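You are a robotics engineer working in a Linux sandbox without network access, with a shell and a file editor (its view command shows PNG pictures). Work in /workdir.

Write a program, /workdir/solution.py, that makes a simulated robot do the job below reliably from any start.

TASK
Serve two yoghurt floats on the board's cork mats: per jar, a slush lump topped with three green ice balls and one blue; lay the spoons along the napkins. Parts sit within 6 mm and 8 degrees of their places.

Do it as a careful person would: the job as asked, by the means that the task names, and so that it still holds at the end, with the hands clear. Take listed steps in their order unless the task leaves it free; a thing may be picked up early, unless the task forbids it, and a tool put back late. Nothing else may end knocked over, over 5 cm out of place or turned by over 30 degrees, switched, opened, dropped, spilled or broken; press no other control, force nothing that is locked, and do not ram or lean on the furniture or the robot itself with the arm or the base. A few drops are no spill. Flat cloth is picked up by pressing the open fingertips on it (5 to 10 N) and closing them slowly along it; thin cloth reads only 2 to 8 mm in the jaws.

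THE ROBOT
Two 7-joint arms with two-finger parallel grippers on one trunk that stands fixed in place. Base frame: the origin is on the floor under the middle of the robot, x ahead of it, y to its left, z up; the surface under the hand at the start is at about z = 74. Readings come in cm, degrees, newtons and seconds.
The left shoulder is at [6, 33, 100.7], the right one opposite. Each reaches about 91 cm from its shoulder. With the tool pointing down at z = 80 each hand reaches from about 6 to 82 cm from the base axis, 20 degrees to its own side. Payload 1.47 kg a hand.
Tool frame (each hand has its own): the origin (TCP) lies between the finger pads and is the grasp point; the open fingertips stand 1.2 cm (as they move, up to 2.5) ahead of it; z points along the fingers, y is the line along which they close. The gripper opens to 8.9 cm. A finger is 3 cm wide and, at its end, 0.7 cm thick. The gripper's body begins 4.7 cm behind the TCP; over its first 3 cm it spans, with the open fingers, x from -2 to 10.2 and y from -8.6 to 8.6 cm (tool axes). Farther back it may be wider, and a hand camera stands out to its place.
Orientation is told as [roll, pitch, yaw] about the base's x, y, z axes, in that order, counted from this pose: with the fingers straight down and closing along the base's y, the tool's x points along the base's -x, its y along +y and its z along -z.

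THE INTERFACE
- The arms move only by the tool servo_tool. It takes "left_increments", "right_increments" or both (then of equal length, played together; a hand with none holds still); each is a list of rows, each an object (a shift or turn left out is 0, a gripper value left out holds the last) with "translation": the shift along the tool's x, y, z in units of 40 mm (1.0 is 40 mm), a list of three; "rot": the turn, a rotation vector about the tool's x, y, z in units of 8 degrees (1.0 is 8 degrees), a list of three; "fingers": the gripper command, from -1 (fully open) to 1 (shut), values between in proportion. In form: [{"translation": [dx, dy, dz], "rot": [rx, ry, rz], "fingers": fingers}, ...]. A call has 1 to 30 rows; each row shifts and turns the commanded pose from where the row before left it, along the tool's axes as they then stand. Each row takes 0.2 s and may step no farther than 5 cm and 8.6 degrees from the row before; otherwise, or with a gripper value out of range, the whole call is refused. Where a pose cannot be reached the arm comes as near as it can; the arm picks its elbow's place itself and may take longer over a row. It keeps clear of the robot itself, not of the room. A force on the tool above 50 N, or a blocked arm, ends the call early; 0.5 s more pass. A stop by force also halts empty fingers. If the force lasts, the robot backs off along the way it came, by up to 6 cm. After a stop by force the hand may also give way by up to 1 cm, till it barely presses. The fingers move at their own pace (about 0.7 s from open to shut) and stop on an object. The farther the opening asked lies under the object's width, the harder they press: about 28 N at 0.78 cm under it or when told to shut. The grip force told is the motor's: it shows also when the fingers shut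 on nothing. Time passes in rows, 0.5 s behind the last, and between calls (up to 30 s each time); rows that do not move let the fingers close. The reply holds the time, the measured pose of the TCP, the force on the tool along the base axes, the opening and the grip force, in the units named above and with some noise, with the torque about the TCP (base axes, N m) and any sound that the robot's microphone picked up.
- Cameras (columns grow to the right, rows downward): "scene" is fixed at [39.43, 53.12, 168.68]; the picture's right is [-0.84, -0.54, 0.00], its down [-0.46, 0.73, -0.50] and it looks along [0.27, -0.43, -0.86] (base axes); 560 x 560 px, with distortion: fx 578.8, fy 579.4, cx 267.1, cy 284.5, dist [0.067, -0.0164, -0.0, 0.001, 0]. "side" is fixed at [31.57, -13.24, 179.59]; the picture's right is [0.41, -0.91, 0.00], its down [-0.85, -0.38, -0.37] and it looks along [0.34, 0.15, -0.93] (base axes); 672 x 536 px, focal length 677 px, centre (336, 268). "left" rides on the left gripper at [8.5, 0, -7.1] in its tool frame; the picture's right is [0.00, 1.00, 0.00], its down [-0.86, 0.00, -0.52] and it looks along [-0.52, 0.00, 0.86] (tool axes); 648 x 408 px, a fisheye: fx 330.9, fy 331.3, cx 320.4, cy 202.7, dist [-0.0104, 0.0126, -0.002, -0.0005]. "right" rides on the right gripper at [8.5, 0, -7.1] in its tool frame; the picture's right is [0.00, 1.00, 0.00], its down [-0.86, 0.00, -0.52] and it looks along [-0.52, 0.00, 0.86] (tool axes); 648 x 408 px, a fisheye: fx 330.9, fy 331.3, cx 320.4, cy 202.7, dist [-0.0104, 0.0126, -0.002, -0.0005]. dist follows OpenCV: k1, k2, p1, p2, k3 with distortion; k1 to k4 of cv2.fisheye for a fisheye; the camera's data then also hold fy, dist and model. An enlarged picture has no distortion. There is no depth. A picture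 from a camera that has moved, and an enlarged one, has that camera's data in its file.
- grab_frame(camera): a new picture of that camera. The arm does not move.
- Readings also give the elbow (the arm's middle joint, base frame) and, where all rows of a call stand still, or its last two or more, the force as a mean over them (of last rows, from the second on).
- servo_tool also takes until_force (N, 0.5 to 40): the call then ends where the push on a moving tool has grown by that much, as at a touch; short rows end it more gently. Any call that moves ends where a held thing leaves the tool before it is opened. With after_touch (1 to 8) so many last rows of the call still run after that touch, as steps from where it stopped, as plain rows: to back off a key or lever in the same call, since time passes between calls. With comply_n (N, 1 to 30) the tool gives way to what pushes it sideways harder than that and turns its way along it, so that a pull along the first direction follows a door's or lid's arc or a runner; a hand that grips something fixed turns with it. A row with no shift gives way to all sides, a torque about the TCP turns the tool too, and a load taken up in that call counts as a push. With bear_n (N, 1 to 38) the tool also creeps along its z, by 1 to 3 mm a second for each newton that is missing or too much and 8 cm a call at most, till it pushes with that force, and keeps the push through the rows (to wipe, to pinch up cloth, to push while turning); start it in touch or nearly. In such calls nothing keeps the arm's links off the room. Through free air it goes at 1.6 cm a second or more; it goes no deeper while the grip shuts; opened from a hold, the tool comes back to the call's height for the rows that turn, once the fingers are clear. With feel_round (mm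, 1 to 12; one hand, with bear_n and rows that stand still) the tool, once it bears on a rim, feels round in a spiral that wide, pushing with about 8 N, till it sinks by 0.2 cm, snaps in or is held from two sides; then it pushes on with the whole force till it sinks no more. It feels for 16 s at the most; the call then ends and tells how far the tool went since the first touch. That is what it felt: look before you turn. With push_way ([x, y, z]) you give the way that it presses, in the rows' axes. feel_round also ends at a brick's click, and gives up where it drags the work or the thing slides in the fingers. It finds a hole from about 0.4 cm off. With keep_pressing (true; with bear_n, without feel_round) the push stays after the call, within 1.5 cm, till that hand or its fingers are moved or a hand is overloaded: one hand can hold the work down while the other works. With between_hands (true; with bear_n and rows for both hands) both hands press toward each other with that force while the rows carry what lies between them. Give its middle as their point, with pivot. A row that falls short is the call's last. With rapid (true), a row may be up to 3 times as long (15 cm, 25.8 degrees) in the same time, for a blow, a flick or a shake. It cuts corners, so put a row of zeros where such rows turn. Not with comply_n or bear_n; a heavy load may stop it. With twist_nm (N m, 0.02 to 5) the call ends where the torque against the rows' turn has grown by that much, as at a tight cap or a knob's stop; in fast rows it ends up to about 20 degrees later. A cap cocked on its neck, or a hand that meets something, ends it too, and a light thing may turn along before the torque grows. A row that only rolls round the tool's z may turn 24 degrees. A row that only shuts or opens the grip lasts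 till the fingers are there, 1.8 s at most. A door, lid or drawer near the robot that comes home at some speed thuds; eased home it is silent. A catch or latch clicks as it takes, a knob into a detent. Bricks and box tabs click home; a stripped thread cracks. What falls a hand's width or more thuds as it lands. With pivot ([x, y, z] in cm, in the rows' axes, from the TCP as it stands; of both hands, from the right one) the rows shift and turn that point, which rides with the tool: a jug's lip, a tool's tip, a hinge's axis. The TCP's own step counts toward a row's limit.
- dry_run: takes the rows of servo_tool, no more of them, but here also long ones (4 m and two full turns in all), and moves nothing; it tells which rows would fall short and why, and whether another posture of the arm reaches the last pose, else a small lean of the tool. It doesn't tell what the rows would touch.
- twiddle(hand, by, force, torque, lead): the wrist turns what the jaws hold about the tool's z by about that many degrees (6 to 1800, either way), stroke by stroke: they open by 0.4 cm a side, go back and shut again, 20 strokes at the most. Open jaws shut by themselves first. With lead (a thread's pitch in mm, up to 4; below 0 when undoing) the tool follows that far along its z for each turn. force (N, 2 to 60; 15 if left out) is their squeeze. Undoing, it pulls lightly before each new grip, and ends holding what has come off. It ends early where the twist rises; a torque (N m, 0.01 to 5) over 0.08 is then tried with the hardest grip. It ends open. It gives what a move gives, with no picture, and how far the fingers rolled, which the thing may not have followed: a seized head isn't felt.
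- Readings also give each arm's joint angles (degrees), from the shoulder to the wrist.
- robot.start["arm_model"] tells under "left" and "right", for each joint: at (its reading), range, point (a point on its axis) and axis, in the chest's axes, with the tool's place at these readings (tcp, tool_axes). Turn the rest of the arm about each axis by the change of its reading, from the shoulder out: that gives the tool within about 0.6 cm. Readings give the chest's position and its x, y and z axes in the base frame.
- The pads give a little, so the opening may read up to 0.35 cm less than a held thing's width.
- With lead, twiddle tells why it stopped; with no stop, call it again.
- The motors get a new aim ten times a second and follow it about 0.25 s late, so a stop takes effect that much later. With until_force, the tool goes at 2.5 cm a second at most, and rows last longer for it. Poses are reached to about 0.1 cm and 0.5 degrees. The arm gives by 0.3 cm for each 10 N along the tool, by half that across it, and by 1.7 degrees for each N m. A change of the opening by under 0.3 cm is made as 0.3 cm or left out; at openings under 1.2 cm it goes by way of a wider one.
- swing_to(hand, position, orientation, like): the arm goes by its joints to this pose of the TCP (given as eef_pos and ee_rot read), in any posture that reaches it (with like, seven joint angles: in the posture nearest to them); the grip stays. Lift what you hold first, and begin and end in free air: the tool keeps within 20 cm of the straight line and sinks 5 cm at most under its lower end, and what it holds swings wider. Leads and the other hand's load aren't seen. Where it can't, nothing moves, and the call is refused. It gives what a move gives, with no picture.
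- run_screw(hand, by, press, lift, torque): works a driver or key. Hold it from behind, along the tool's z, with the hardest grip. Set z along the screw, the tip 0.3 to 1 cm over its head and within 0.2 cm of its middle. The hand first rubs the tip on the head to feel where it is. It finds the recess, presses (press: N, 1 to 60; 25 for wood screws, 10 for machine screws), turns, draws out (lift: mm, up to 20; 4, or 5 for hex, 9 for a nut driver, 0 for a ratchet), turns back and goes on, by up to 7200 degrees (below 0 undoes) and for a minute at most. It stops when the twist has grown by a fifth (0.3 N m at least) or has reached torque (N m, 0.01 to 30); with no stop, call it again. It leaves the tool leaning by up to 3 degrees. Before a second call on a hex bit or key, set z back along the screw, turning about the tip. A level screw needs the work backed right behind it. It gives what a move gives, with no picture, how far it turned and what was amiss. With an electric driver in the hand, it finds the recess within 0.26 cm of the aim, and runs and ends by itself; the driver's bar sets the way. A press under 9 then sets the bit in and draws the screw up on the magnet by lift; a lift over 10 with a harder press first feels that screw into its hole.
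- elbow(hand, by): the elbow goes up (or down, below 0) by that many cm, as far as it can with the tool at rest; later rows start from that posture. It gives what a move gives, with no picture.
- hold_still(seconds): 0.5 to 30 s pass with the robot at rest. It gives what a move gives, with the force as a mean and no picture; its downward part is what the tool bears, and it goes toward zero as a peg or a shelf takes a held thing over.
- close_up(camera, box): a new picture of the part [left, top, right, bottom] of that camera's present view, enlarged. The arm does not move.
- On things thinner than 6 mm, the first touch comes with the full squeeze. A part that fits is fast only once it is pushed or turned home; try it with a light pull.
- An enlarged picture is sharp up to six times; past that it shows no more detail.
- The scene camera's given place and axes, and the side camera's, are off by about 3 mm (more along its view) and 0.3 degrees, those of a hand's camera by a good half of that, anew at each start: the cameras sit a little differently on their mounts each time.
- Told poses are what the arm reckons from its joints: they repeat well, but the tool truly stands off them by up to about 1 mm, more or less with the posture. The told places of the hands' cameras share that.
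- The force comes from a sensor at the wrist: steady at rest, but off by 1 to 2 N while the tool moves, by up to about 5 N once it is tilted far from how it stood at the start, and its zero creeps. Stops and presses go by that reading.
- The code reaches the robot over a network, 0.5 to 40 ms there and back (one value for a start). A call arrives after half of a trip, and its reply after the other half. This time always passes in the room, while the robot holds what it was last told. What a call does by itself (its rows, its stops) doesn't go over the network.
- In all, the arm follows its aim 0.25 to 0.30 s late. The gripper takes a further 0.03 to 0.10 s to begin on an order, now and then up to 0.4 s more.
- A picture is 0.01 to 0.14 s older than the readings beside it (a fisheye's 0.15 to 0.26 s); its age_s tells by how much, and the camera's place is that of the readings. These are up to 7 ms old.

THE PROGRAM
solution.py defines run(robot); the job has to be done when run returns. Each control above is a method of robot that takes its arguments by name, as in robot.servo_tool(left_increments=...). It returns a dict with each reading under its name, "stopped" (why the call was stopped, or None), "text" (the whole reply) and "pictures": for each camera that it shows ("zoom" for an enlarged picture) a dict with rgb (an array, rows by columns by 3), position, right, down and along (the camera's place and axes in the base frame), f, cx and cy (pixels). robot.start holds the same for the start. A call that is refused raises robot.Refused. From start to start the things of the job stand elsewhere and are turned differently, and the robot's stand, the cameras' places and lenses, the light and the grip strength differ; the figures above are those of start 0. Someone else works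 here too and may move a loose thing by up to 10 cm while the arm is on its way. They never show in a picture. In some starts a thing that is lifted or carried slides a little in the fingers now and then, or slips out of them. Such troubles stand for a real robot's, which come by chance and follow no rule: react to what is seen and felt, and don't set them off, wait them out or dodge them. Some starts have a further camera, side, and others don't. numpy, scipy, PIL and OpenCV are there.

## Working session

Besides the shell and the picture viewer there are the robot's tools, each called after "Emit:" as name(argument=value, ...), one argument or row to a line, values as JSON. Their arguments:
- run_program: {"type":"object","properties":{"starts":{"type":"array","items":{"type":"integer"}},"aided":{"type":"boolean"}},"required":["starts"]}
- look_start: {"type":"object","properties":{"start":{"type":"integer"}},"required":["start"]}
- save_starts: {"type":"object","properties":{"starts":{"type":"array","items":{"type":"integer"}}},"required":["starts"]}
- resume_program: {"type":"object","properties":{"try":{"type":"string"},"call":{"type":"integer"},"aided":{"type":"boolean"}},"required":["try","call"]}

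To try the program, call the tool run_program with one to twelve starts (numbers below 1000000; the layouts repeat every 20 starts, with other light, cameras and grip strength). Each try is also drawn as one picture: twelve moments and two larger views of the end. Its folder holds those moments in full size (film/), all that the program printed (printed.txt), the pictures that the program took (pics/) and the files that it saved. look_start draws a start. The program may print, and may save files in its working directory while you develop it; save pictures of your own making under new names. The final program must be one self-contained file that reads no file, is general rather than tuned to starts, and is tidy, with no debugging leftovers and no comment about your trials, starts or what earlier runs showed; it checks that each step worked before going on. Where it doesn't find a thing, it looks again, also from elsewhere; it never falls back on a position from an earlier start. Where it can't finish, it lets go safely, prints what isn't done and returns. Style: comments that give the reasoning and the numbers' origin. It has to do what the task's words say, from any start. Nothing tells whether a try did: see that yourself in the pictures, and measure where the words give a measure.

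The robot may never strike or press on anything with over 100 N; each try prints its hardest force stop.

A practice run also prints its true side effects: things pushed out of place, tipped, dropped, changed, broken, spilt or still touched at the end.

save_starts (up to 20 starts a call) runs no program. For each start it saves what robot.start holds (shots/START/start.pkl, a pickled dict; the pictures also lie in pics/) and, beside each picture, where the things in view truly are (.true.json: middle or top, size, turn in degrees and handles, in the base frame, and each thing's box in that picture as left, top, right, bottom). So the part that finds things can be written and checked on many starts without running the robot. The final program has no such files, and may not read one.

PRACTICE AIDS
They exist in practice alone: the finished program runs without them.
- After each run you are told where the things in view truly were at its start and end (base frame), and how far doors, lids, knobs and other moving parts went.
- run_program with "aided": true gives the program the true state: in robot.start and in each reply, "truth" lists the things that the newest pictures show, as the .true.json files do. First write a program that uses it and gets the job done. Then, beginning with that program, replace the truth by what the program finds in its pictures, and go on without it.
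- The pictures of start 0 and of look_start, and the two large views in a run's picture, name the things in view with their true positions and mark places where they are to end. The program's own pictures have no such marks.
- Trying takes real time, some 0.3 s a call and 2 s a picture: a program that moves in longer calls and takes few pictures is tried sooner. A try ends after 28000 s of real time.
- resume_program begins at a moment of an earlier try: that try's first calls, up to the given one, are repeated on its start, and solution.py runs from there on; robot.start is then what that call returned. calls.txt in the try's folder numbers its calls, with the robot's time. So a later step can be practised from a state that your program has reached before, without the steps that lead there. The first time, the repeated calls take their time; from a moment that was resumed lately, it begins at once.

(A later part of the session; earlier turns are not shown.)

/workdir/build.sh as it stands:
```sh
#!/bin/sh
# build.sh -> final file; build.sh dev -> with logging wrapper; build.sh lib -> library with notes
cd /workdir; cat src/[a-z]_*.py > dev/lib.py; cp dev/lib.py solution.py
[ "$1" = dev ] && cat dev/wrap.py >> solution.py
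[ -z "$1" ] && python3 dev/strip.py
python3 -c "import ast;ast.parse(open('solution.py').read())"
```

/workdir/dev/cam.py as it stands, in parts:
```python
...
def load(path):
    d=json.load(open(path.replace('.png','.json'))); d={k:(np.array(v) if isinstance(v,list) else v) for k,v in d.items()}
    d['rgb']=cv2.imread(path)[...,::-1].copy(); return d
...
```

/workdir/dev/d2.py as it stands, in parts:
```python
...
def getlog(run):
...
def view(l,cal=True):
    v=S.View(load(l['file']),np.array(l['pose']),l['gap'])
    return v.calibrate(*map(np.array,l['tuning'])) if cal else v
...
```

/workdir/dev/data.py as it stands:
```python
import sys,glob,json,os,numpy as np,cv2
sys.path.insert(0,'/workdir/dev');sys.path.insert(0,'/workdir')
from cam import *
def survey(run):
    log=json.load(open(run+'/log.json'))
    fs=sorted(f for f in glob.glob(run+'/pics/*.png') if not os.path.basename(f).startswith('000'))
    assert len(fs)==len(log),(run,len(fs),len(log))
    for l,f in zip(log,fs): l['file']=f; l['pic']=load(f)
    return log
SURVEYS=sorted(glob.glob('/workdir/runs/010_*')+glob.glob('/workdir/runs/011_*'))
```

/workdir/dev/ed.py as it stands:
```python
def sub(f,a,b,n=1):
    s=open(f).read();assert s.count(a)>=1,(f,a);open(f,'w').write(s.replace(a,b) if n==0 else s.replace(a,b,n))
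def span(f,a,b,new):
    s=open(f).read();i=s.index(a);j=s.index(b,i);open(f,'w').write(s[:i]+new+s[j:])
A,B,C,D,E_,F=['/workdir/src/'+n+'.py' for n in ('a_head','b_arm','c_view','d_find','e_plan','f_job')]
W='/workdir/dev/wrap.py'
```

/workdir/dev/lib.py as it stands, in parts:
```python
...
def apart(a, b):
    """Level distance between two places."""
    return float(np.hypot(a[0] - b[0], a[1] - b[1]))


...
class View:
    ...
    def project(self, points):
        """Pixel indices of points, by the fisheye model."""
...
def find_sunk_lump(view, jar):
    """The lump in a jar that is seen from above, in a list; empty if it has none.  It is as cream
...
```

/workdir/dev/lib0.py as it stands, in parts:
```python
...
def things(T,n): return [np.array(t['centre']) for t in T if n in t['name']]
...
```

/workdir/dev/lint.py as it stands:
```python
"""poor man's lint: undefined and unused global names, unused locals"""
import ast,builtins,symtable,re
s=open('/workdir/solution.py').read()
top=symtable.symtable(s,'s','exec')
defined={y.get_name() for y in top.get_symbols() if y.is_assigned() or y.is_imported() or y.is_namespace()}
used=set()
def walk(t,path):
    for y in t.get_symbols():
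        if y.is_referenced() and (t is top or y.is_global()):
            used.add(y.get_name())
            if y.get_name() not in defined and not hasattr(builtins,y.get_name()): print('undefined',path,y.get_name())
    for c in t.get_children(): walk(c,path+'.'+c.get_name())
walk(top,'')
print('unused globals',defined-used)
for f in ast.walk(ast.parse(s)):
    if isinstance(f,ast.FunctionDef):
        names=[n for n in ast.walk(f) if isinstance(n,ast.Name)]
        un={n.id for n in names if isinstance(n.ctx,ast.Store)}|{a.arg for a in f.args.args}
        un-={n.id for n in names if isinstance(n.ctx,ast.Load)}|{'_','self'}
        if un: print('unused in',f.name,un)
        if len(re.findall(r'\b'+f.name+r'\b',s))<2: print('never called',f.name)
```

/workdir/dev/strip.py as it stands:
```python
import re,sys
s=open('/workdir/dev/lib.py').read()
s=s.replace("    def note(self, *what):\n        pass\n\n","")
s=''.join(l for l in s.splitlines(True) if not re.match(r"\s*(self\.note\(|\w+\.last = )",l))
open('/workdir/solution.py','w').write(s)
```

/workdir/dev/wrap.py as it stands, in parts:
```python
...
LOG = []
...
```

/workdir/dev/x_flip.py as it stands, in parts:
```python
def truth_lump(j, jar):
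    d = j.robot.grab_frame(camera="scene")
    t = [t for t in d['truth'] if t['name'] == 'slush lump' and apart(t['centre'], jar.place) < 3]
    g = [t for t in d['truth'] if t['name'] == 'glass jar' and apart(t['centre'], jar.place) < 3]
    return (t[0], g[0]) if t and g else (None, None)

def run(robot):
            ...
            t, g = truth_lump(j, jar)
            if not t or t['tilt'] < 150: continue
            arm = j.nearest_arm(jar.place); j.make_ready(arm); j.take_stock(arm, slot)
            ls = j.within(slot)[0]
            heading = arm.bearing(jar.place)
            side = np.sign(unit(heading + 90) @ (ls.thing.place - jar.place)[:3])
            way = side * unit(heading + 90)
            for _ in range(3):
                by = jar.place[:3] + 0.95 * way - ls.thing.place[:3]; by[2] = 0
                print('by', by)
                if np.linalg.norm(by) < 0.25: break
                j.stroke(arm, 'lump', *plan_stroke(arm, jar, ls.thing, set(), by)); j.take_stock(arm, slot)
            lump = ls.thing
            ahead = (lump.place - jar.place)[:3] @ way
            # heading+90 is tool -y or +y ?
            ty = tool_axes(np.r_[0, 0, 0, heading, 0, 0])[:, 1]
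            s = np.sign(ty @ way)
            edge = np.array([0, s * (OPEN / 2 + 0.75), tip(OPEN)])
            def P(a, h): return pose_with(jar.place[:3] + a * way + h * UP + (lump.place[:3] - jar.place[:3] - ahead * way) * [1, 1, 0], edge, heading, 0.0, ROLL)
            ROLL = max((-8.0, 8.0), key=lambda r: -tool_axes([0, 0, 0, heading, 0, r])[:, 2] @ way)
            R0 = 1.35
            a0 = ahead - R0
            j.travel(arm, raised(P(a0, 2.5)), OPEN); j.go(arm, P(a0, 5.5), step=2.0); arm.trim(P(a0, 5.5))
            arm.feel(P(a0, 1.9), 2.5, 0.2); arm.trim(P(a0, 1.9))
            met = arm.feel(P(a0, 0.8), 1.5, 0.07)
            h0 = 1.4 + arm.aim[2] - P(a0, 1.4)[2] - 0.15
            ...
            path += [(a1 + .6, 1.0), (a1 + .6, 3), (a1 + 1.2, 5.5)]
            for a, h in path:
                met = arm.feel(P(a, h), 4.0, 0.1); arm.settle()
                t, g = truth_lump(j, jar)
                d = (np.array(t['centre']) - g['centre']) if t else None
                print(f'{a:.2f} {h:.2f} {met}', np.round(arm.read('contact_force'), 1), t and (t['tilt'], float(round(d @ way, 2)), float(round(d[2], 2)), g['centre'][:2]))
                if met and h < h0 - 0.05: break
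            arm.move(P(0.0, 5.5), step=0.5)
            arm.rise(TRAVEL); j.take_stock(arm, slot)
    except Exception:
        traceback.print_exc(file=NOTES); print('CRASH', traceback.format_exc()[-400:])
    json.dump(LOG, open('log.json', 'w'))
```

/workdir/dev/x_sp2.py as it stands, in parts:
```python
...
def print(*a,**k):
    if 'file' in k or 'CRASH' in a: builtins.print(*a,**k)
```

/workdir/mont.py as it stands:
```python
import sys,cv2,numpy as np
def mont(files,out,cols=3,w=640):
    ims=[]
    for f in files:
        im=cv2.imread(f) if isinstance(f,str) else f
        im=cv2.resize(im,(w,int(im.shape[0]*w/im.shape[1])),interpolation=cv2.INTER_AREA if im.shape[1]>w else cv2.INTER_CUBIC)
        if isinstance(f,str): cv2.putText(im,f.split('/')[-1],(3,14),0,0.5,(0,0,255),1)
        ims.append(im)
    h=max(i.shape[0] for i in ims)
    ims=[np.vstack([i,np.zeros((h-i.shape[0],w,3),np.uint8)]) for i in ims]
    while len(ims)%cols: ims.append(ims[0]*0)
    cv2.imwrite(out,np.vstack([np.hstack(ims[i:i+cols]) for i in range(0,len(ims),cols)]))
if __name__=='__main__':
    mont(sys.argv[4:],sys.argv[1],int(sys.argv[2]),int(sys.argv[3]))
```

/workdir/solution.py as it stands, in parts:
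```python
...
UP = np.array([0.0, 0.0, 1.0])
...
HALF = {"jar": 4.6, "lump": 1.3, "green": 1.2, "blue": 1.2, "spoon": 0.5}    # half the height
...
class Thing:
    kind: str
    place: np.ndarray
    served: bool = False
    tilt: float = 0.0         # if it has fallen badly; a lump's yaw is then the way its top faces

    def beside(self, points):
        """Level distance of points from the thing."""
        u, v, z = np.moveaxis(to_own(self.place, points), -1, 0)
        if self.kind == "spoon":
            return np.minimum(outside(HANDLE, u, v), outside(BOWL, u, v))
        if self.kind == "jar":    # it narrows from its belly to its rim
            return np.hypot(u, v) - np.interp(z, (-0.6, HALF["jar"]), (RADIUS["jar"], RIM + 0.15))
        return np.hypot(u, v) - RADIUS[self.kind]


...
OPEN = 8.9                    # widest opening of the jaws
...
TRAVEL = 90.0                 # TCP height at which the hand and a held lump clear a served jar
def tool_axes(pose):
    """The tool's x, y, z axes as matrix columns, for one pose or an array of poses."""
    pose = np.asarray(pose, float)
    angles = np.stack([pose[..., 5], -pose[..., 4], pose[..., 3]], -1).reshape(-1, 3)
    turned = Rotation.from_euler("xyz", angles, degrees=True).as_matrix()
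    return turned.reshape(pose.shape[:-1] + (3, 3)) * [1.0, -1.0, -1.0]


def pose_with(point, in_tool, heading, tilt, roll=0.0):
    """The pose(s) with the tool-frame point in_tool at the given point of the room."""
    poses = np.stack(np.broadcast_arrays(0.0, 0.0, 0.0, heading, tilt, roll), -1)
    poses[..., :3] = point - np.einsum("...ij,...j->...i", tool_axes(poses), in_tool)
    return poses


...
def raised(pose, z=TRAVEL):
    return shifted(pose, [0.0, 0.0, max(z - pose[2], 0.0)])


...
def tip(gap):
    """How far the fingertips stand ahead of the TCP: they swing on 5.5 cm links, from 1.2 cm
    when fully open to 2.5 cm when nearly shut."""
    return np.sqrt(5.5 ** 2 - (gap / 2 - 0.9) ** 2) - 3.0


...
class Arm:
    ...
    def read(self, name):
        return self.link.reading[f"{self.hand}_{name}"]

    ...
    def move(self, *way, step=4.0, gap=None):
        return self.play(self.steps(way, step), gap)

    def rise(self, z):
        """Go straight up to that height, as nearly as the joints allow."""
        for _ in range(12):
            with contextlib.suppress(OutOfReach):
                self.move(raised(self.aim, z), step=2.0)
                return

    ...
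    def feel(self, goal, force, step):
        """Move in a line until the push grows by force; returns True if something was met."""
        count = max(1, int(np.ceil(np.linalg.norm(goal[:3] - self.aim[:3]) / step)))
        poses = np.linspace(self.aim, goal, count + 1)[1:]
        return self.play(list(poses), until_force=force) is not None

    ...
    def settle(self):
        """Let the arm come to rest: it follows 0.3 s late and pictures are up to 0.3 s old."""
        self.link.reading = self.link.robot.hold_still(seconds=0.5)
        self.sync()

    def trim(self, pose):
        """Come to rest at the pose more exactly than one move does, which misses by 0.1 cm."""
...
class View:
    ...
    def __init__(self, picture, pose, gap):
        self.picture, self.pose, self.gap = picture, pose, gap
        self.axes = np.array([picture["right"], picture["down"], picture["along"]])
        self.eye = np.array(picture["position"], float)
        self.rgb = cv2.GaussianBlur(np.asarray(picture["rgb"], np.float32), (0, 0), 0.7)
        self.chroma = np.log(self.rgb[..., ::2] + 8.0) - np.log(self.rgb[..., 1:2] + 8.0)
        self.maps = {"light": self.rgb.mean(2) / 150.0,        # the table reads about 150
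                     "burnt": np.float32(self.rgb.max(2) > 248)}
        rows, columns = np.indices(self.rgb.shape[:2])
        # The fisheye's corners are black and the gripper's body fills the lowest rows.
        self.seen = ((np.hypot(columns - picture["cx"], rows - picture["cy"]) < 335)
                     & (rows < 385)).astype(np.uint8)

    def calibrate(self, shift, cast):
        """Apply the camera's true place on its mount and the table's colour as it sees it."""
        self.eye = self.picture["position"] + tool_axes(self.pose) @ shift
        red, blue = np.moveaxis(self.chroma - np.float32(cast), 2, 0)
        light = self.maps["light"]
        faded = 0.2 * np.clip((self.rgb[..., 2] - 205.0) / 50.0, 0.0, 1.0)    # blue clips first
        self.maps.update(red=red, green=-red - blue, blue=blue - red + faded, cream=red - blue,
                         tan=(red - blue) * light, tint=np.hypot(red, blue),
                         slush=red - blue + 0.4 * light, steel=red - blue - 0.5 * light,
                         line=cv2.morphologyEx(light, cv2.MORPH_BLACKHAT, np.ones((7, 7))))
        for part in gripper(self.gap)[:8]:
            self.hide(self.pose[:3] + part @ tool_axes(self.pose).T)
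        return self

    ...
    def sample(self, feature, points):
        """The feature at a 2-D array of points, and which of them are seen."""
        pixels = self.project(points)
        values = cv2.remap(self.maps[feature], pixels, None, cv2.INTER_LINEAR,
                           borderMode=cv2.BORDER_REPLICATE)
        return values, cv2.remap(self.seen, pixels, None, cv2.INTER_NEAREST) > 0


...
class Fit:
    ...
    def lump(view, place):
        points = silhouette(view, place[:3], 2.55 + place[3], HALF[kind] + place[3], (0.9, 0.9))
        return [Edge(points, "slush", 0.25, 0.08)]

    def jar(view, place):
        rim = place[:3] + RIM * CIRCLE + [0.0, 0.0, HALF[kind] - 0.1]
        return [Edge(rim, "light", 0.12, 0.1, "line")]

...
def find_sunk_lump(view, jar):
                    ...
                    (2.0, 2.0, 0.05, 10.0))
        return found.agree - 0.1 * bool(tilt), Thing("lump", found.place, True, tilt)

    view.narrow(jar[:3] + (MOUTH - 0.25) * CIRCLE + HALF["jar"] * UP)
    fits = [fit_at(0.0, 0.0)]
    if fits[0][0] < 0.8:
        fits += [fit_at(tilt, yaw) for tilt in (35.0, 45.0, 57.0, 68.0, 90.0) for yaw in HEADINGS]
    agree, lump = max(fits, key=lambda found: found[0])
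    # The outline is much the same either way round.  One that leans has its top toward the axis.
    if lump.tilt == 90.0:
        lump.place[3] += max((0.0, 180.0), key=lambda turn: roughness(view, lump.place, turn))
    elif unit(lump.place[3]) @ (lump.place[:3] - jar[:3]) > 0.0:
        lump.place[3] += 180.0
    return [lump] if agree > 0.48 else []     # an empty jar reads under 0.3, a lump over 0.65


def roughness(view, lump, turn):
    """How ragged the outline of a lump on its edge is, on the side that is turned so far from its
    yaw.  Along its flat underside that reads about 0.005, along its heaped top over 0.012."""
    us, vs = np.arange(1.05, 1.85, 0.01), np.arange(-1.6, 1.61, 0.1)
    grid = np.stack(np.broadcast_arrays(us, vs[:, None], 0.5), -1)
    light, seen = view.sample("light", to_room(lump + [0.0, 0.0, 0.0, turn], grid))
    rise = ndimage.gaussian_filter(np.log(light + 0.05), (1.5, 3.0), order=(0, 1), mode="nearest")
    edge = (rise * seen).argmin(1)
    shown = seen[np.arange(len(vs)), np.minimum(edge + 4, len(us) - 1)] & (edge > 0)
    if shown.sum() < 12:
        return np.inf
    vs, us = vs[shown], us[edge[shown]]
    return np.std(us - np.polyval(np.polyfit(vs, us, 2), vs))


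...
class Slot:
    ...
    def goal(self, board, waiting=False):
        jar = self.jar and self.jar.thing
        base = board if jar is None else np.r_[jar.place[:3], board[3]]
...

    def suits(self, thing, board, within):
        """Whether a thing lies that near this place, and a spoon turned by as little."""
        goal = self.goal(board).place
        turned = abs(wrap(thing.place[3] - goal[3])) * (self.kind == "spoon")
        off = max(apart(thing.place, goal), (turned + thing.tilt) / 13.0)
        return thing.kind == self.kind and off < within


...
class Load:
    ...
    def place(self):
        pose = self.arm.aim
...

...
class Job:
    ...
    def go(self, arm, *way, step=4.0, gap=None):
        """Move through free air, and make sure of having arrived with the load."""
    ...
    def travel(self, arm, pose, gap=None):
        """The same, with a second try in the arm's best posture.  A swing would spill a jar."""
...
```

```bash
cd /workdir; cat dev/ed.py | head -20; cat > /tmp/e.py <<'E'
import sys;sys.path.insert(0,'/workdir/dev')
from ed import *
sub(A,'''the way its top faces
''','''the way its top faces
    flipped: bool = False     # a lump that has bounced right over: no finger turns it in its jar
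''')
sub(C,'''                     "burnt": np.float32''','''                     "shade": self.rgb[..., 2] / 150.0,        # on cream, blue burns out last
                     "burnt": np.float32''')
sub(D,'''    # The outline is much the same either way round.  One that leans has its top toward the axis.
    if lump.tilt == 90.0:
''','''    # The outline is much the same either way round.  One that leans has its top toward the axis.
    if lump.tilt == 0.0:
        lump.flipped = relief(view, lump.place) < 0.0235
    elif lump.tilt == 90.0:
''')
sub(D,'''def roughness(view, lump, turn):''','''def relief(view, lump):
    """How unevenly the middle of a lump that lies flat is lit.  Its heaped top reads 0.025 or
    more, its flat underside 0.022 at most."""
    us = np.arange(-1.5, 1.51, 0.05)
    grid = np.stack(np.broadcast_arrays(us[:, None], us, HALF["lump"]), -1)
    shade = np.log(view.sample("shade", lump[:3] + grid)[0] + 0.05)
    folds = ndimage.gaussian_filter(shade, 3.0) - ndimage.gaussian_filter(shade, 10.0)
    return folds[np.hypot(us[:, None], us) < 1.2].std()


def roughness(view, lump, turn):''')
sub(F,'''        return thing.kind == self.kind and off < within''','''        return thing.kind == self.kind and off < within and not thing.flipped''')
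E
python3 /tmp/e.py; ./build.sh lib; cd dev; cat > /tmp/t.py <<'E'
import sys;sys.path.insert(0,'/workdir/dev')
from d2 import *
import pickle
d=pickle.load(open('/tmp/flip3.pkl','rb'));r=np.array([S.relief(view(x['l']),x['p']) for x in d]);y=np.array([x['tilt']>20 for x in d])
print(r[y].max(),np.sort(r[~y])[:6]*1000)
E
python3 /tmp/t.py; cd ..; ./build.sh; python3 dev/lint.py | head -3; diff solution.py dev/solution_072.py
```

```text
def sub(f,a,b,n=1):
    s=open(f).read();assert s.count(a)>=1,(f,a);open(f,'w').write(s.replace(a,b) if n==0 else s.replace(a,b,n))
def span(f,a,b,new):
    s=open(f).read();i=s.index(a);j=s.index(b,i);open(f,'w').write(s[:i]+new+s[j:])
A,B,C,D,E_,F=['/workdir/src/'+n+'.py' for n in ('a_head','b_arm','c_view','d_find','e_plan','f_job')]
W='/workdir/dev/wrap.py'
0.022004498 [25.21 25.57 26.02 26.22 26.79 27.44]
unused globals {'run'}
unused in jar {'view'}
unused in spoon {'view'}
71d70
<     flipped: bool = False     # a lump that has bounced right over: no finger turns it in its jar
420d418
<                      "shade": self.rgb[..., 2] / 150.0,        # on cream, blue burns out last
851,853c849
<     if lump.tilt == 0.0:
<         lump.flipped = relief(view, lump.place) < 0.0235
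<     elif lump.tilt == 90.0:
---
>     if lump.tilt == 90.0:
860,869d855
< def relief(view, lump):
<     """How unevenly the middle of a lump that lies flat is lit.  Its heaped top reads 0.025 or
<     more, its flat underside 0.022 at most."""
<     us = np.arange(-1.5, 1.51, 0.05)
<     grid = np.stack(np.broadcast_arrays(us[:, None], us, HALF["lump"]), -1)
<     shade = np.log(view.sample("shade", lump[:3] + grid)[0] + 0.05)
<     folds = ndimage.gaussian_filter(shade, 3.0) - ndimage.gaussian_filter(shade, 10.0)
<     return folds[np.hypot(us[:, None], us) < 1.2].std()
< 
< 
1465c1451
<         return thing.kind == self.kind and off < within and not thing.flipped
---
>         return thing.kind == self.kind and off < within
```

```bash
cd /workdir; grep -n "\.last\|note(\|truth\|start[0-9]\|debug" solution.py | head; cat > dev/x_flip2.py <<'E'

class Resumed(DevJob):
    def survey(self):
        super().survey()
        if self.slots[0].thing is None or self.slots[1].thing is None:
            self.room.things = [t for t in self.room.things if t.kind != 'jar']
            for slot in self.slots[:2]:
                slot.thing = Thing('jar', slot.goal(self.room.board).place, True); self.room.things.append(slot.thing)
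def run(robot):
    Resumed(robot).run()
    json.dump(LOG, open('log.json', 'w'))
E
./build.sh dev; cat dev/x_flip2.py >> solution.py
```

```text
(no output)
```

Emit:
resume_program(
  try="061_start2009",
  call=186,
  aided=true,
)

```text
start 2009: the program ran to its end; ended at 1400 s after 749 calls; force stops 0; side effects: none; picture: runs/077_start2009/film.png
truly, at the start (base frame, cm): serving board middle [61.5, -1.6, 74.9], turned -97.0 degrees; glass jar middle [82.7, 17.2, 78.6], turned 86.0 degrees; slush lump middle [56.2, 30.4, 75.7], turned -125.0 degrees; float spoon middle [71.4, -26.4, 76.1], turned -87.0 degrees; green ice ball middle [39.4, -9.7, 75.2], turned -155.0 degrees; green ice ball middle [50.0, -44.8, 75.2], turned -50.0 degrees; green ice ball middle [31.0, -21.4, 75.2], turned 159.0 degrees; blue ice ball middle [49.7, 7.0, 75.2], turned -97.0 degrees; glass jar middle [84.1, 31.7, 78.6], turned 138.0 degrees; slush lump middle [51.7, 23.9, 75.7], turned -125.0 degrees; float spoon middle [71.6, -31.6, 76.1], turned -87.0 degrees; green ice ball middle [44.7, -18.5, 75.2], turned -91.0 degrees; green ice ball middle [76.0, -19.0, 75.2], turned 168.0 degrees; green ice ball middle [59.7, -43.2, 75.2], turned -35.0 degrees; blue ice ball middle [45.7, -34.8, 75.2], turned -89.0 degrees; ice ball mould middle [55.5, -29.0, 74.4], turned -90.0 degrees
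truly, at the end (base frame, cm): serving board middle [61.5, -1.6, 74.9], turned -97.0 degrees; glass jar middle [60.9, -6.7, 79.8], turned 71.0 degrees; slush lump middle [62.9, 9.4, 79.9], turned -153.0 degrees; float spoon middle [60.2, -14.5, 76.2], turned -97.0 degrees; green ice ball middle [61.7, 10.7, 82.4], turned -119.0 degrees; green ice ball middle [62.5, -5.0, 81.1], turned -57.0 degrees; green ice ball middle [64.1, 10.2, 82.4], turned -157.0 degrees; blue ice ball middle [61.6, 8.3, 82.4], turned -98.0 degrees; glass jar middle [62.8, 9.2, 79.8], turned 108.0 degrees; slush lump middle [59.9, -7.3, 79.9], turned 91.0 degrees; float spoon middle [62.0, 1.4, 76.2], turned -97.0 degrees; green ice ball middle [64.2, 7.8, 82.4], turned -71.0 degrees; green ice ball middle [60.4, -4.7, 82.1], turned 150.0 degrees; green ice ball middle [63.0, -7.2, 81.8], turned 8.0 degrees; blue ice ball middle [59.8, -7.5, 82.4], turned -58.0 degrees; ice ball mould middle [55.5, -29.0, 74.4], turned -90.0 degrees
Not done: green ball in jar 2, green ball in jar 2
```

```bash
cd /workdir; ./build.sh; grep -n "stock\|TROUBLE" runs/077_start2009/notes.txt | sed -n '1,8p;24,34p' | cut -c1-170; cd dev; cat > /tmp/t.py <<'E'
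import sys;sys.path.insert(0,'/workdir/dev')
from d2 import *
log=getlog('077_start2009');jar=np.array([60.9,-6.7,79.8,0])
for i,l in enumerate(log):
    if 'look_into' in l['by']:
        v=view(l)
        if S.apart(v.eye,jar)>2: continue
        n=sum('ice ball' in t['name'] and S.apart(t['centre'],jar)<3 for t in l['truth'])
        f=S.find_sunk_lump(v,jar)
        print(i,n,[(t.tilt,t.flipped,round(float(S.relief(v,t.place)),4)) for t in f],np.round(l['slots'][3],1) if l['slots'][3] else None)
        if n: break
E
python3 /tmp/t.py
```

```text
6:[10 t307] stock [0.06 0.22] off 0.23 []
10:[12 t322] stock [-0.55 -0.81] off 0.98 []
13:[13 t348] stock [-0.16 -0.21] off 0.26 []
16:[14 t373] stock [-0.07 -0.06] off 0.09 []
24:[18 t426] stock [0.07 0.19] [1.1 0.9] off 0.2 0.31 []
27:[19 t447] stock [0.06 0.17] [1.62 1.29] off 0.18 0.34 []
35:[23 t494] stock [0.08 0.2 ] [1.58 1.14] [ 0.69 -1.35] off 0.22 0.24 0.38 []
38:[24 t515] stock [0.01 0.25] [1.6  1.21] [ 1.35 -1.39] off 0.25 0.28 0.28 []
106:[52 t928] stock [-0.04 -0.05] [1.42 1.41] [ 1.91 -0.62] off 0.07 0.34 1.11 []
109:[53 t945] stock [-0.04 -0.02] [1.43 1.41] [ 1.88 -0.64] off 0.05 0.34 1.08 []
112:[54 t964] stock [-0.05 -0.04] [1.42 1.39] [ 1.92 -0.64] off 0.07 0.33 1.11 []
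120:[58 t1002] stock [-0.06 -0.07] [1.42 1.41] [ 1.92 -0.65] [-1.28  0.94] off 0.09 0.34 1.1 0.47 []
123:[59 t1026] stock [-0.05 -0.03] [1.45 1.38] [ 1.89 -0.66] [-1.27  0.91] off 0.05 0.32 1.07 0.49 []
126:[60 t1042] stock [-0.04 -0.02] [1.41 1.4 ] [ 1.88 -0.65] [-1.28  0.9 ] off 0.05 0.33 1.07 0.51 []
129:[61 t1066] stock [-0.   -0.03] [1.4  1.43] [ 1.91 -0.63] [-0.5   1.97] off 0.03 0.36 1.11 0.84 []
132:[62 t1088] stock [-0.04 -0.03] [1.39 1.41] [ 1.89 -0.64] [-0.27  1.92] off 0.05 0.33 1.09 0.98 []
140:[66 t1127] stock [-0.09 -0.09] [1.4 1.4] [ 1.9  -0.63] [-0.28  1.85] [-1.15 -0.88] off 0.13 0.33 1.1 0.94 0.28 []
143:[67 t1145] stock [-0.06 -0.03] [1.39 1.4 ] [ 1.88 -0.66] [-0.32  1.84] [-1.15 -0.89] off 0.07 0.32 1.06 0.9 0.28 []
146:[68 t1167] stock [-0.06 -0.04] [1.39 1.38] [ 1.85 -0.66] [-0.47  1.85] [-1.15 -0.87] off 0.07 0.31 1.04 0.78 0.29 []
11 0 [(0.0, np.True_, 0.021)] None
12 0 [(0.0, np.True_, 0.0227)] [60.4 -7.5 79.9  0. ]
13 0 [(0.0, np.False_, 0.0241)] [60.8 -6.8 79.9  0. ]
38 1 [(0.0, np.False_, 0.0425)] [60.8 -6.7 79.9  0. ]
```

```bash
cd /workdir/dev; cat > flipf5.py <<'E'
from d2 import *
import pickle
from scipy import ndimage as N
if not os.path.exists('/tmp/flip4.pkl'):
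    d=pickle.load(open('/tmp/flip3.pkl','rb'));log=getlog('077_start2009')
    for i in(11,12,13):
        l=log[i];d.append(dict(l=l,p=S.find_sunk_lump(view(l),np.array([60.9,-6.7,79.8,0]))[0].place,tilt=180,run='077',i=i))
    a=np.arange(-2.8,2.81,.05)
    for x in d:
        v=view(x['l']);g=x['p'][:3]+np.stack(np.broadcast_arrays(a[:,None],a,1.3),-1)
        x['rgb']=cv2.remap(v.rgb,v.project(g),None,cv2.INTER_LINEAR)
    pickle.dump(d,open('/tmp/flip4.pkl','wb'))
d=pickle.load(open('/tmp/flip4.pkl','rb'));y=np.array([x['tilt']>20 for x in d])
a=np.arange(-2.8,2.81,.05);X,Y=np.meshgrid(a,a,indexing='ij');R=np.hypot(X,Y);A=np.degrees(np.arctan2(Y,X))%360
np.set_printoptions(precision=3)
def show(n,f):
    f=np.array(f);lf=np.log(np.abs(f)+1e-6)
    print(n,'flip',np.sort(f[y])[[0,len(f[y])//2,-2,-1]]*100,'up',np.percentile(f[~y],[0,.5,1,5,50])*100,'ratio %.2f'%(f[~y].min()/f[y].max()),'d %.1f'%((lf[~y].mean()-lf[y].mean())/(lf[y].std()+lf[~y].std())));return f
def band(im,s1,s2,r):
    m=(R<r+.3)*1.;G=lambda s:N.gaussian_filter(im*m,s/.05)/(N.gaussian_filter(m,s/.05)+1e-9)
    return (G(s1)-G(s2))[R<r]
if __name__=='__main__':
  for s1,s2,r in((.15,.5,1.2),(.1,.4,1.4),(.12,.4,1.6),(.2,.5,1.5)):
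    Bs=[[band(np.log(x['rgb'][...,c]+8),s1,s2,r) for c in range(3)] for x in d]
    print(s1,s2,r)
    show(' B',[b[2].std() for b in Bs]);show(' G',[b[1].std() for b in Bs])
    def res(b,c):
        t=b[2]-b[c];return (b[2]-t*np.clip(t@b[2]/(t@t),0,K)).std()
    for K in(1,1.5,2,3):
        show(f' resG {K}',[res(b,1) for b in Bs])
    show(' B/(B-G)',[b[2].std()/(b[2]-b[1]).std()/100 for b in Bs])
E
python3 flipf5.py
```

```text
0.15 0.5 1.2
 B flip [1.712 2.046 2.346 2.465] up [2.559 2.621 2.661 2.81  3.235] ratio 1.04 d 2.6
 G flip [0.84  1.063 1.248 1.316] up [0.641 1.215 1.601 1.767 2.177] ratio 0.49 d 2.6
 resG 1 flip [0.84  1.063 1.248 1.316] up [0.641 1.215 1.601 1.767 2.177] ratio 0.49 d 2.6
 resG 1.5 flip [0.472 0.716 0.872 0.885] up [0.466 0.838 1.118 1.347 1.798] ratio 0.53 d 2.6
 resG 2 flip [0.414 0.621 0.777 0.81 ] up [0.466 0.836 1.008 1.21  1.603] ratio 0.58 d 2.5
 resG 3 flip [0.414 0.621 0.777 0.81 ] up [0.466 0.836 1.008 1.208 1.589] ratio 0.58 d 2.5
 B/(B-G) flip [1.709 1.826 2.021 2.063] up [1.154 1.555 2.015 2.123 2.431] ratio 0.56 d 1.7
0.1 0.4 1.4
 B flip [2.424 2.669 3.013 3.123] up [3.227 3.338 3.348 3.591 4.052] ratio 1.03 d 2.8
 G flip [1.125 1.277 1.403 1.481] up [0.817 1.427 1.806 2.049 2.514] ratio 0.55 d 3.2
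 resG 1 flip [1.125 1.277 1.403 1.481] up [0.817 1.427 1.806 2.049 2.514] ratio 0.55 d 3.2
 resG 1.5 flip [0.568 0.637 0.772 0.777] up [0.626 0.994 1.226 1.491 1.975] ratio 0.81 d 3.8
 resG 2 flip [0.423 0.516 0.582 0.591] up [0.626 0.988 1.152 1.316 1.762] ratio 1.06 d 4.5
 resG 3 flip [0.423 0.516 0.582 0.591] up [0.626 0.988 1.152 1.316 1.76 ] ratio 1.06 d 4.5
 B/(B-G) flip [1.725 1.796 1.919 1.932] up [1.156 1.473 1.806 1.967 2.191] ratio 0.60 d 1.6
0.12 0.4 1.6
 B flip [2.056 2.28  2.52  2.634] up [2.681 2.75  2.815 3.021 3.45 ] ratio 1.02 d 2.9
 G flip [0.977 1.07  1.185 1.242] up [0.685 1.232 1.507 1.751 2.154] ratio 0.55 d 3.2
 resG 1 flip [0.977 1.07  1.185 1.242] up [0.685 1.232 1.507 1.751 2.154] ratio 0.55 d 3.2
 resG 1.5 flip [0.511 0.574 0.688 0.707] up [0.536 0.914 1.052 1.28  1.693] ratio 0.76 d 3.7
 resG 2 flip [0.427 0.491 0.553 0.56 ] up [0.536 0.841 0.963 1.154 1.528] ratio 0.96 d 4.3
 resG 3 flip [0.427 0.491 0.553 0.56 ] up [0.536 0.841 0.963 1.154 1.528] ratio 0.96 d 4.3
 B/(B-G) flip [1.728 1.797 1.945 1.952] up [1.148 1.437 1.778 1.958 2.19 ] ratio 0.59 d 1.5
0.2 0.5 1.5
 B flip [1.16  1.412 1.791 1.937] up [1.631 1.75  1.773 1.901 2.269] ratio 0.84 d 2.1
 G flip [0.598 0.777 1.006 1.11 ] up [0.469 0.912 1.144 1.234 1.562] ratio 0.42 d 2.3
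 resG 1 flip [0.598 0.777 1.006 1.11 ] up [0.469 0.912 1.144 1.234 1.562] ratio 0.42 d 2.3
 resG 1.5 flip [0.445 0.575 0.718 0.779] up [0.367 0.726 0.825 0.998 1.312] ratio 0.47 d 2.5
 resG 2 flip [0.436 0.568 0.637 0.654] up [0.367 0.724 0.781 0.93  1.214] ratio 0.56 d 2.6
 resG 3 flip [0.436 0.568 0.637 0.654] up [0.367 0.724 0.781 0.928 1.21 ] ratio 0.56 d 2.6
 B/(B-G) flip [1.692 1.817 2.087 2.104] up [1.148 1.477 1.943 2.086 2.379] ratio 0.55 d 1.4
```

```bash
cd /workdir/dev; cat > /tmp/t.py <<'E'
import sys;sys.path.insert(0,'/workdir/dev')
from flipf5 import *
us=np.arange(-1.6,1.61,.05);m=np.hypot(us[:,None],us)<1.4;out=[];burnt=[]
for x in d:
    v=view(x['l']);g=x['p'][:3]+np.stack(np.broadcast_arrays(us[:,None],us,1.3),-1)
    v.maps['BG']=v.chroma[...,1].copy();o=[]
    def bp(im,a=2,b=8): return (N.gaussian_filter(im,a)-N.gaussian_filter(im,b))[m]
    for a_,b_ in((2,8),(2,6),(1.5,5)):
      for l,c in(('light','cream'),('shade','BG'),('light','BG')):
        L=bp(np.log(v.sample(l,g)[0]+.05),a_,b_);C=bp(v.sample(c,g)[0],a_,b_)
        o.append((L-C*(L@C)/(C@C)).std())
    out.append(o);burnt.append(v.sample('burnt',g)[0][m].mean())
out=np.array(out);burnt=np.array(burnt)
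for k in range(out.shape[1]): show(k,out[:,k])
for k in(0,1,3): i=np.argsort(np.where(y,9,out[:,k]))[:6];print(out[i,k]*100,burnt[i])
E
python3 /tmp/t.py
```

```text
0 flip [0.372 0.486 0.545 0.587] up [0.221 0.284 0.69  1.303 1.738] ratio 0.38 d 3.4
1 flip [0.42  0.515 0.602 0.624] up [0.642 0.973 1.142 1.349 1.807] ratio 1.03 d 4.6
2 flip [0.399 0.505 0.583 0.595] up [0.415 0.639 0.966 1.359 1.779] ratio 0.70 d 4.2
3 flip [0.257 0.32  0.351 0.369] up [0.188 0.241 0.58  1.034 1.413] ratio 0.51 d 4.3
4 flip [0.298 0.345 0.386 0.407] up [0.551 0.751 0.937 1.091 1.46 ] ratio 1.35 d 5.5
5 flip [0.279 0.331 0.376 0.378] up [0.355 0.534 0.746 1.099 1.44 ] ratio 0.94 d 5.3
6 flip [0.246 0.286 0.338 0.356] up [0.225 0.267 0.616 1.032 1.438] ratio 0.63 d 4.7
7 flip [0.291 0.323 0.403 0.406] up [0.628 0.735 0.935 1.126 1.498] ratio 1.55 d 5.5
8 flip [0.27  0.302 0.368 0.368] up [0.409 0.558 0.807 1.13  1.48 ] ratio 1.11 d 5.5
[0.221 0.241 0.271 0.499 0.668 0.869] [1.    1.    0.999 0.961 0.929 0.91 ]
[0.642 0.717 0.973 0.984 1.135 1.197] [1.    1.    0.    0.999 0.407 0.143]
[0.188 0.207 0.23  0.433 0.564 0.715] [1.    1.    0.999 0.961 0.929 0.91 ]
```

```bash
cd /workdir; cat > /tmp/e.py <<'E'
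import sys;sys.path.insert(0,'/workdir/dev')
from ed import *
span(D,'def relief(view, lump):','def roughness(','''def relief(view, lump):
    """How unevenly the middle of a lump that lies flat is lit, apart from its yellow speckle.  Its
    heaped top reads 0.006 or more, its flat underside 0.004 at most."""
    def detail(image):
        fine = ndimage.gaussian_filter(image, 1.5) - ndimage.gaussian_filter(image, 5.0)
        return fine[np.hypot(us[:, None], us) < 1.4]

    us = np.arange(-1.6, 1.61, 0.05)
    grid = lump[:3] + np.stack(np.broadcast_arrays(us[:, None], us, HALF["lump"]), -1)
    shade = detail(np.log(view.sample("shade", grid)[0] + 0.05))
    speckle = detail(view.sample("yellow", grid)[0])
    return np.std(shade - speckle * (shade @ speckle) / (speckle @ speckle + 1e-9))


''')
sub(D,'< 0.0235','< 0.005')
sub(C,'tan=(red - blue) * light, tint','tan=(red - blue) * light, yellow=-blue, tint')
E
python3 /tmp/e.py; ./build.sh lib; cd dev; cat > /tmp/t.py <<'E'
import sys;sys.path.insert(0,'/workdir/dev')
from d2 import *
import pickle
d=pickle.load(open('/tmp/flip4.pkl','rb'));r=np.array([S.relief(view(x['l']),x['p']) for x in d]);y=np.array([x['tilt']>20 for x in d])
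print(y.sum(),r[y].max()*1000,np.sort(r[~y])[:6]*1000)
E
python3 /tmp/t.py; cd ..; ./build.sh dev; cat dev/x_flip2.py >> solution.py
```

```text
25 4.0568047 [6.28 7.02 7.28 8.55 9.28 9.93]
```

Emit:
resume_program(
  try="061_start2009",
  call=186,
  aided=true,
)

```text
start 2009: the program ran to its end; ended at 1457 s after 774 calls; force stops 0; side effects: none; picture: runs/078_start2009/film.png
truly, at the start (base frame, cm): serving board middle [61.5, -1.6, 74.9], turned -97.0 degrees; glass jar middle [82.7, 17.2, 78.6], turned 86.0 degrees; slush lump middle [56.2, 30.4, 75.7], turned -125.0 degrees; float spoon middle [71.4, -26.4, 76.1], turned -87.0 degrees; green ice ball middle [39.4, -9.7, 75.2], turned -155.0 degrees; green ice ball middle [50.0, -44.8, 75.2], turned -50.0 degrees; green ice ball middle [31.0, -21.4, 75.2], turned 159.0 degrees; blue ice ball middle [49.7, 7.0, 75.2], turned -97.0 degrees; glass jar middle [84.1, 31.7, 78.6], turned 138.0 degrees; slush lump middle [51.7, 23.9, 75.7], turned -125.0 degrees; float spoon middle [71.6, -31.6, 76.1], turned -87.0 degrees; green ice ball middle [44.7, -18.5, 75.2], turned -91.0 degrees; green ice ball middle [76.0, -19.0, 75.2], turned 168.0 degrees; green ice ball middle [59.7, -43.2, 75.2], turned -35.0 degrees; blue ice ball middle [45.7, -34.8, 75.2], turned -89.0 degrees; ice ball mould middle [55.5, -29.0, 74.4], turned -90.0 degrees
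truly, at the end (base frame, cm): serving board middle [61.5, -1.6, 74.9], turned -97.0 degrees; glass jar middle [60.9, -6.7, 79.8], turned 71.0 degrees; slush lump middle [62.8, 9.5, 79.9], turned -153.0 degrees; float spoon middle [61.9, 1.4, 76.2], turned -96.0 degrees; green ice ball middle [61.7, 10.6, 82.4], turned -123.0 degrees; green ice ball middle [62.5, -5.0, 81.1], turned -70.0 degrees; green ice ball middle [64.1, 10.3, 82.4], turned -161.0 degrees; blue ice ball middle [61.6, 8.1, 82.4], turned -97.0 degrees; glass jar middle [62.8, 9.2, 79.8], turned 108.0 degrees; slush lump middle [59.9, -7.3, 79.9], turned 92.0 degrees; float spoon middle [60.1, -14.5, 76.2], turned -96.0 degrees; green ice ball middle [64.1, 7.9, 82.4], turned -72.0 degrees; green ice ball middle [60.4, -4.7, 82.2], turned 152.0 degrees; green ice ball middle [63.0, -7.2, 81.7], turned 12.0 degrees; blue ice ball middle [59.8, -7.5, 82.4], turned -59.0 degrees; slush dish middle [53.9, 27.1, 74.4], turned -125.0 degrees
Not done: lump in jar 2, green ball in jar 2, green ball in jar 2
```

```bash
cd /workdir; ./build.sh; cp solution.py dev/solution_078.py; rm -rf src_078; cp -r src src_078; python3 - <<'E'
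f='dev/x_flip.py';s=open(f).read()
a=s.index("            edge = np.array");b=s.index("            arm.rise(TRAVEL); j.take")
s=s[:a]+"""            edge = np.array([0, s * (OPEN / 2 + 1.35), tip(OPEN) - 0.85])
            RS = max((-1.0, 1.0), key=lambda r: -tool_axes([0, 0, 0, heading, 0, r])[:, 2] @ way)
            aside = (lump.place[:3] - jar.place[:3] - ahead * way) * [1, 1, 0]
            def P(a, h, lean): return pose_with(jar.place[:3] + a * way + (h - 1.2) * UP + aside * 0.5, edge, heading, 0.0, RS * lean)
            j.travel(arm, raised(P(-0.9, 7.3, 8)), OPEN); j.go(arm, P(-0.9, 7.3, 8), step=2.0); arm.trim(P(-0.9, 7.3, 8))
            PRE = 0.45
            path = [(-1.45, 3.6, 8), (-1.65, 2.4, 8), (-1.75, 1.15, 8), (-1.33 + PRE, 1.15, 0)]
            path += [(a + PRE, h, 0) for a, h in ((-1.2, 1.8), (-1.06, 2.36), (-0.96, 3.35), (-.8, 3.75), (-0.56, 4.1), (-0.2, 4.3), (0.3, 4.4), (1.0, 4.4))]
            for a, h, lean in path:
                met = arm.feel(P(a, h, lean), 3.5, 0.1); arm.settle()
                t, g = truth_lump(j, jar)
                d = (np.array(t['centre']) - g['centre']) if t else None
                f = np.array(arm.read('contact_force'))
                print(f'{a:.2f} {h:.2f} {met} f {f @ way:.1f} {f[2]:.1f}', t and (t['tilt'], float(round(d @ way, 2)), float(round(d[2], 2)), g['centre'][:2]))
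                if met and h > 2.5: break
            arm.move(P(-0.3, 7.3, 0), step=0.5)
"""+s[b:]
s=s.replace("0.95 * way","1.05 * way")
open(f,'w').write(s)
E
./build.sh dev; cat dev/x_flip.py >> solution.py
```

```text
(no output)
```

Emit:
resume_program(
  try="061_start2009",
  call=186,
  aided=true,
)

```text
start 2009: the program ran to its end; ended at 359 s after 68 calls; force stops 0; side effects: none; picture: runs/079_start2009/film.png
truly, at the start (base frame, cm): serving board middle [61.5, -1.6, 74.9], turned -97.0 degrees; glass jar middle [82.7, 17.2, 78.6], turned 86.0 degrees; slush lump middle [56.2, 30.4, 75.7], turned -125.0 degrees; float spoon middle [71.4, -26.4, 76.1], turned -87.0 degrees; green ice ball middle [39.4, -9.7, 75.2], turned -155.0 degrees; green ice ball middle [50.0, -44.8, 75.2], turned -50.0 degrees; green ice ball middle [31.0, -21.4, 75.2], turned 159.0 degrees; blue ice ball middle [49.7, 7.0, 75.2], turned -97.0 degrees; glass jar middle [84.1, 31.7, 78.6], turned 138.0 degrees; slush lump middle [51.7, 23.9, 75.7], turned -125.0 degrees; float spoon middle [71.6, -31.6, 76.1], turned -87.0 degrees; green ice ball middle [44.7, -18.5, 75.2], turned -91.0 degrees; green ice ball middle [76.0, -19.0, 75.2], turned 168.0 degrees; green ice ball middle [59.7, -43.2, 75.2], turned -35.0 degrees; blue ice ball middle [45.7, -34.8, 75.2], turned -89.0 degrees; ice ball mould middle [55.5, -29.0, 74.4], turned -90.0 degrees
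truly, at the end (base frame, cm): serving board middle [61.5, -1.6, 74.9], turned -97.0 degrees; glass jar middle [60.9, -6.7, 79.8], turned 71.0 degrees; slush lump middle [62.8, 9.5, 79.9], turned -153.0 degrees; float spoon middle [71.4, -26.4, 76.1], turned -87.0 degrees; green ice ball middle [39.4, -9.7, 75.2], turned -155.0 degrees; green ice ball middle [50.0, -44.8, 75.2], turned -50.0 degrees; green ice ball middle [31.0, -21.4, 75.2], turned 159.0 degrees; blue ice ball middle [49.7, 7.0, 75.2], turned -97.0 degrees; glass jar middle [62.8, 9.2, 79.8], turned 108.0 degrees; slush lump middle [61.2, -7.5, 79.9], turned 88.0 degrees; float spoon middle [71.6, -31.6, 76.1], turned -87.0 degrees; green ice ball middle [44.7, -18.5, 75.2], turned -91.0 degrees; green ice ball middle [76.0, -19.0, 75.2], turned 168.0 degrees; green ice ball middle [59.7, -43.2, 75.2], turned -35.0 degrees; blue ice ball middle [45.7, -34.8, 75.2], turned -89.0 degrees; ice ball mould middle [55.5, -29.0, 74.4], turned -90.0 degrees
by [ 1.01 -0.12  0.  ]
by [ 0.15 -0.05  0.  ]
-1.45 3.60 True f 1.0 0.8 (180, 0.94, 0.1, [60.9, -6.6])
```

```bash
cd /workdir; python3 - <<'E'
f='dev/x_flip.py';s=open(f).read()
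s=s.replace("P(-0.9, 7.3, 8)","P(-0.3, 7.3, 14)").replace("[(-1.45, 3.6, 8), (-1.65, 2.4, 8), (-1.75, 1.15, 8),","[(-1.2, 3.6, 14), (-1.5, 2.4, 14), (-1.72, 1.2, 14),")
open(f,'w').write(s)
E
./build.sh dev; cat dev/x_flip.py >> solution.py
```

```text
(no output)
```

Emit:
resume_program(
  try="061_start2009",
  call=186,
  aided=true,
)

```text
start 2009: the program ran to its end; ended at 394 s after 96 calls; force stops 0; side effects: none; picture: runs/080_start2009/film.png
truly, at the start (base frame, cm): serving board middle [61.5, -1.6, 74.9], turned -97.0 degrees; glass jar middle [82.7, 17.2, 78.6], turned 86.0 degrees; slush lump middle [56.2, 30.4, 75.7], turned -125.0 degrees; float spoon middle [71.4, -26.4, 76.1], turned -87.0 degrees; green ice ball middle [39.4, -9.7, 75.2], turned -155.0 degrees; green ice ball middle [50.0, -44.8, 75.2], turned -50.0 degrees; green ice ball middle [31.0, -21.4, 75.2], turned 159.0 degrees; blue ice ball middle [49.7, 7.0, 75.2], turned -97.0 degrees; glass jar middle [84.1, 31.7, 78.6], turned 138.0 degrees; slush lump middle [51.7, 23.9, 75.7], turned -125.0 degrees; float spoon middle [71.6, -31.6, 76.1], turned -87.0 degrees; green ice ball middle [44.7, -18.5, 75.2], turned -91.0 degrees; green ice ball middle [76.0, -19.0, 75.2], turned 168.0 degrees; green ice ball middle [59.7, -43.2, 75.2], turned -35.0 degrees; blue ice ball middle [45.7, -34.8, 75.2], turned -89.0 degrees; ice ball mould middle [55.5, -29.0, 74.4], turned -90.0 degrees
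truly, at the end (base frame, cm): serving board middle [61.6, -1.6, 74.9], turned -96.0 degrees; glass jar middle [61.8, -10.3, 80.3], turned 76.0 degrees; slush lump middle [62.8, 9.5, 79.9], turned -153.0 degrees; float spoon middle [71.4, -26.4, 76.1], turned -87.0 degrees; green ice ball middle [39.4, -9.7, 75.2], turned -155.0 degrees; green ice ball middle [50.0, -44.8, 75.2], turned -50.0 degrees; green ice ball middle [31.0, -21.4, 75.2], turned 159.0 degrees; blue ice ball middle [49.7, 7.0, 75.2], turned -97.0 degrees; glass jar middle [62.8, 9.2, 79.8], turned 108.0 degrees; slush lump middle [62.7, -10.6, 80.4], turned 45.0 degrees; float spoon middle [71.6, -31.6, 76.1], turned -87.0 degrees; green ice ball middle [44.7, -18.5, 75.2], turned -91.0 degrees; green ice ball middle [76.0, -19.0, 75.2], turned 168.0 degrees; green ice ball middle [59.7, -43.2, 75.2], turned -35.0 degrees; blue ice ball middle [45.7, -34.8, 75.2], turned -89.0 degrees; ice ball mould middle [55.5, -29.0, 74.4], turned -90.0 degrees
by [ 1.01 -0.13  0.  ]
by [ 0.09 -0.02  0.  ]
-1.20 3.60 False f -0.0 -0.1 (180, 0.98, 0.1, [60.9, -6.7])
-1.50 2.40 False f -0.4 -0.2 (180, 0.98, 0.1, [60.9, -6.7])
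-1.72 1.20 False f -0.4 0.2 (180, 0.98, 0.1, [60.9, -6.7])
-0.88 1.15 True f -0.7 0.8 (180, 1.07, 0.1, [61.1, -6.8])
-0.75 1.80 False f -1.6 -0.7 (176, 1.12, 0.2, [61.1, -6.9])
-0.61 2.36 False f -0.3 -3.0 (179, 1.03, 0.2, [61.3, -7.3])
-0.51 3.35 False f -0.4 -2.6 (179, 1.12, 0.3, [61.4, -7.4])
-0.35 3.75 False f -0.3 -2.9 (179, 1.12, 0.2, [61.5, -7.4])
-0.11 4.10 False f -0.5 -3.1 (179, 1.07, 0.2, [61.4, -7.8])
0.25 4.30 False f -0.4 -3.1 (178, 1.03, 0.3, [61.6, -8.0])
0.75 4.40 False f -0.3 -3.0 None
1.45 4.40 False f -0.4 -3.2 None
CRASH               ~~~~~~~~~~~~^^^^^^^^^^^
  File "solution.py", line 1937, in take_stock
    seen = self.look_into(arm, jar_slot, arm.aim[3] + turn * roomier)
  File "solution.py", line 1922, in look_into
    self.sight_jar(view, jar)
    ~~~~~~~~~~~~~~^^^^^^^^^^^
  File "solution.py", line 1889, in sight_jar
    raise Trouble("a jar is not where it was")
<run_path>.Trouble: a jar is not where it was
```

```bash
cd /workdir; python3 - <<'E'
f='dev/x_flip.py';s=open(f).read()
a=s.index("            PRE = 0.45");b=s.index("            for a, h, lean in path")
s=s[:a]+"""            path = [(-1.2, 3.6, 14), (-1.5, 2.4, 14), (-1.75, 1.2, 14), (-1.55, 1.2, 14)]
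            path += [(a, h, 14) for a, h in ((-1.47, 1.6), (-1.42, 1.95), (-1.15, 2.63), (-0.9, 3.3), (-.62, 3.7), (-0.3, 4.05), (0.1, 4.3), (0.5, 4.4), (1.1, 4.4))]
"""+s[b:]
s=s.replace("if met and h > 2.5: break","if met and h > 2.5 or f[2] < -2: break")
open(f,'w').write(s)
E
./build.sh dev; cat dev/x_flip.py >> solution.py
```

```text
(no output)
```

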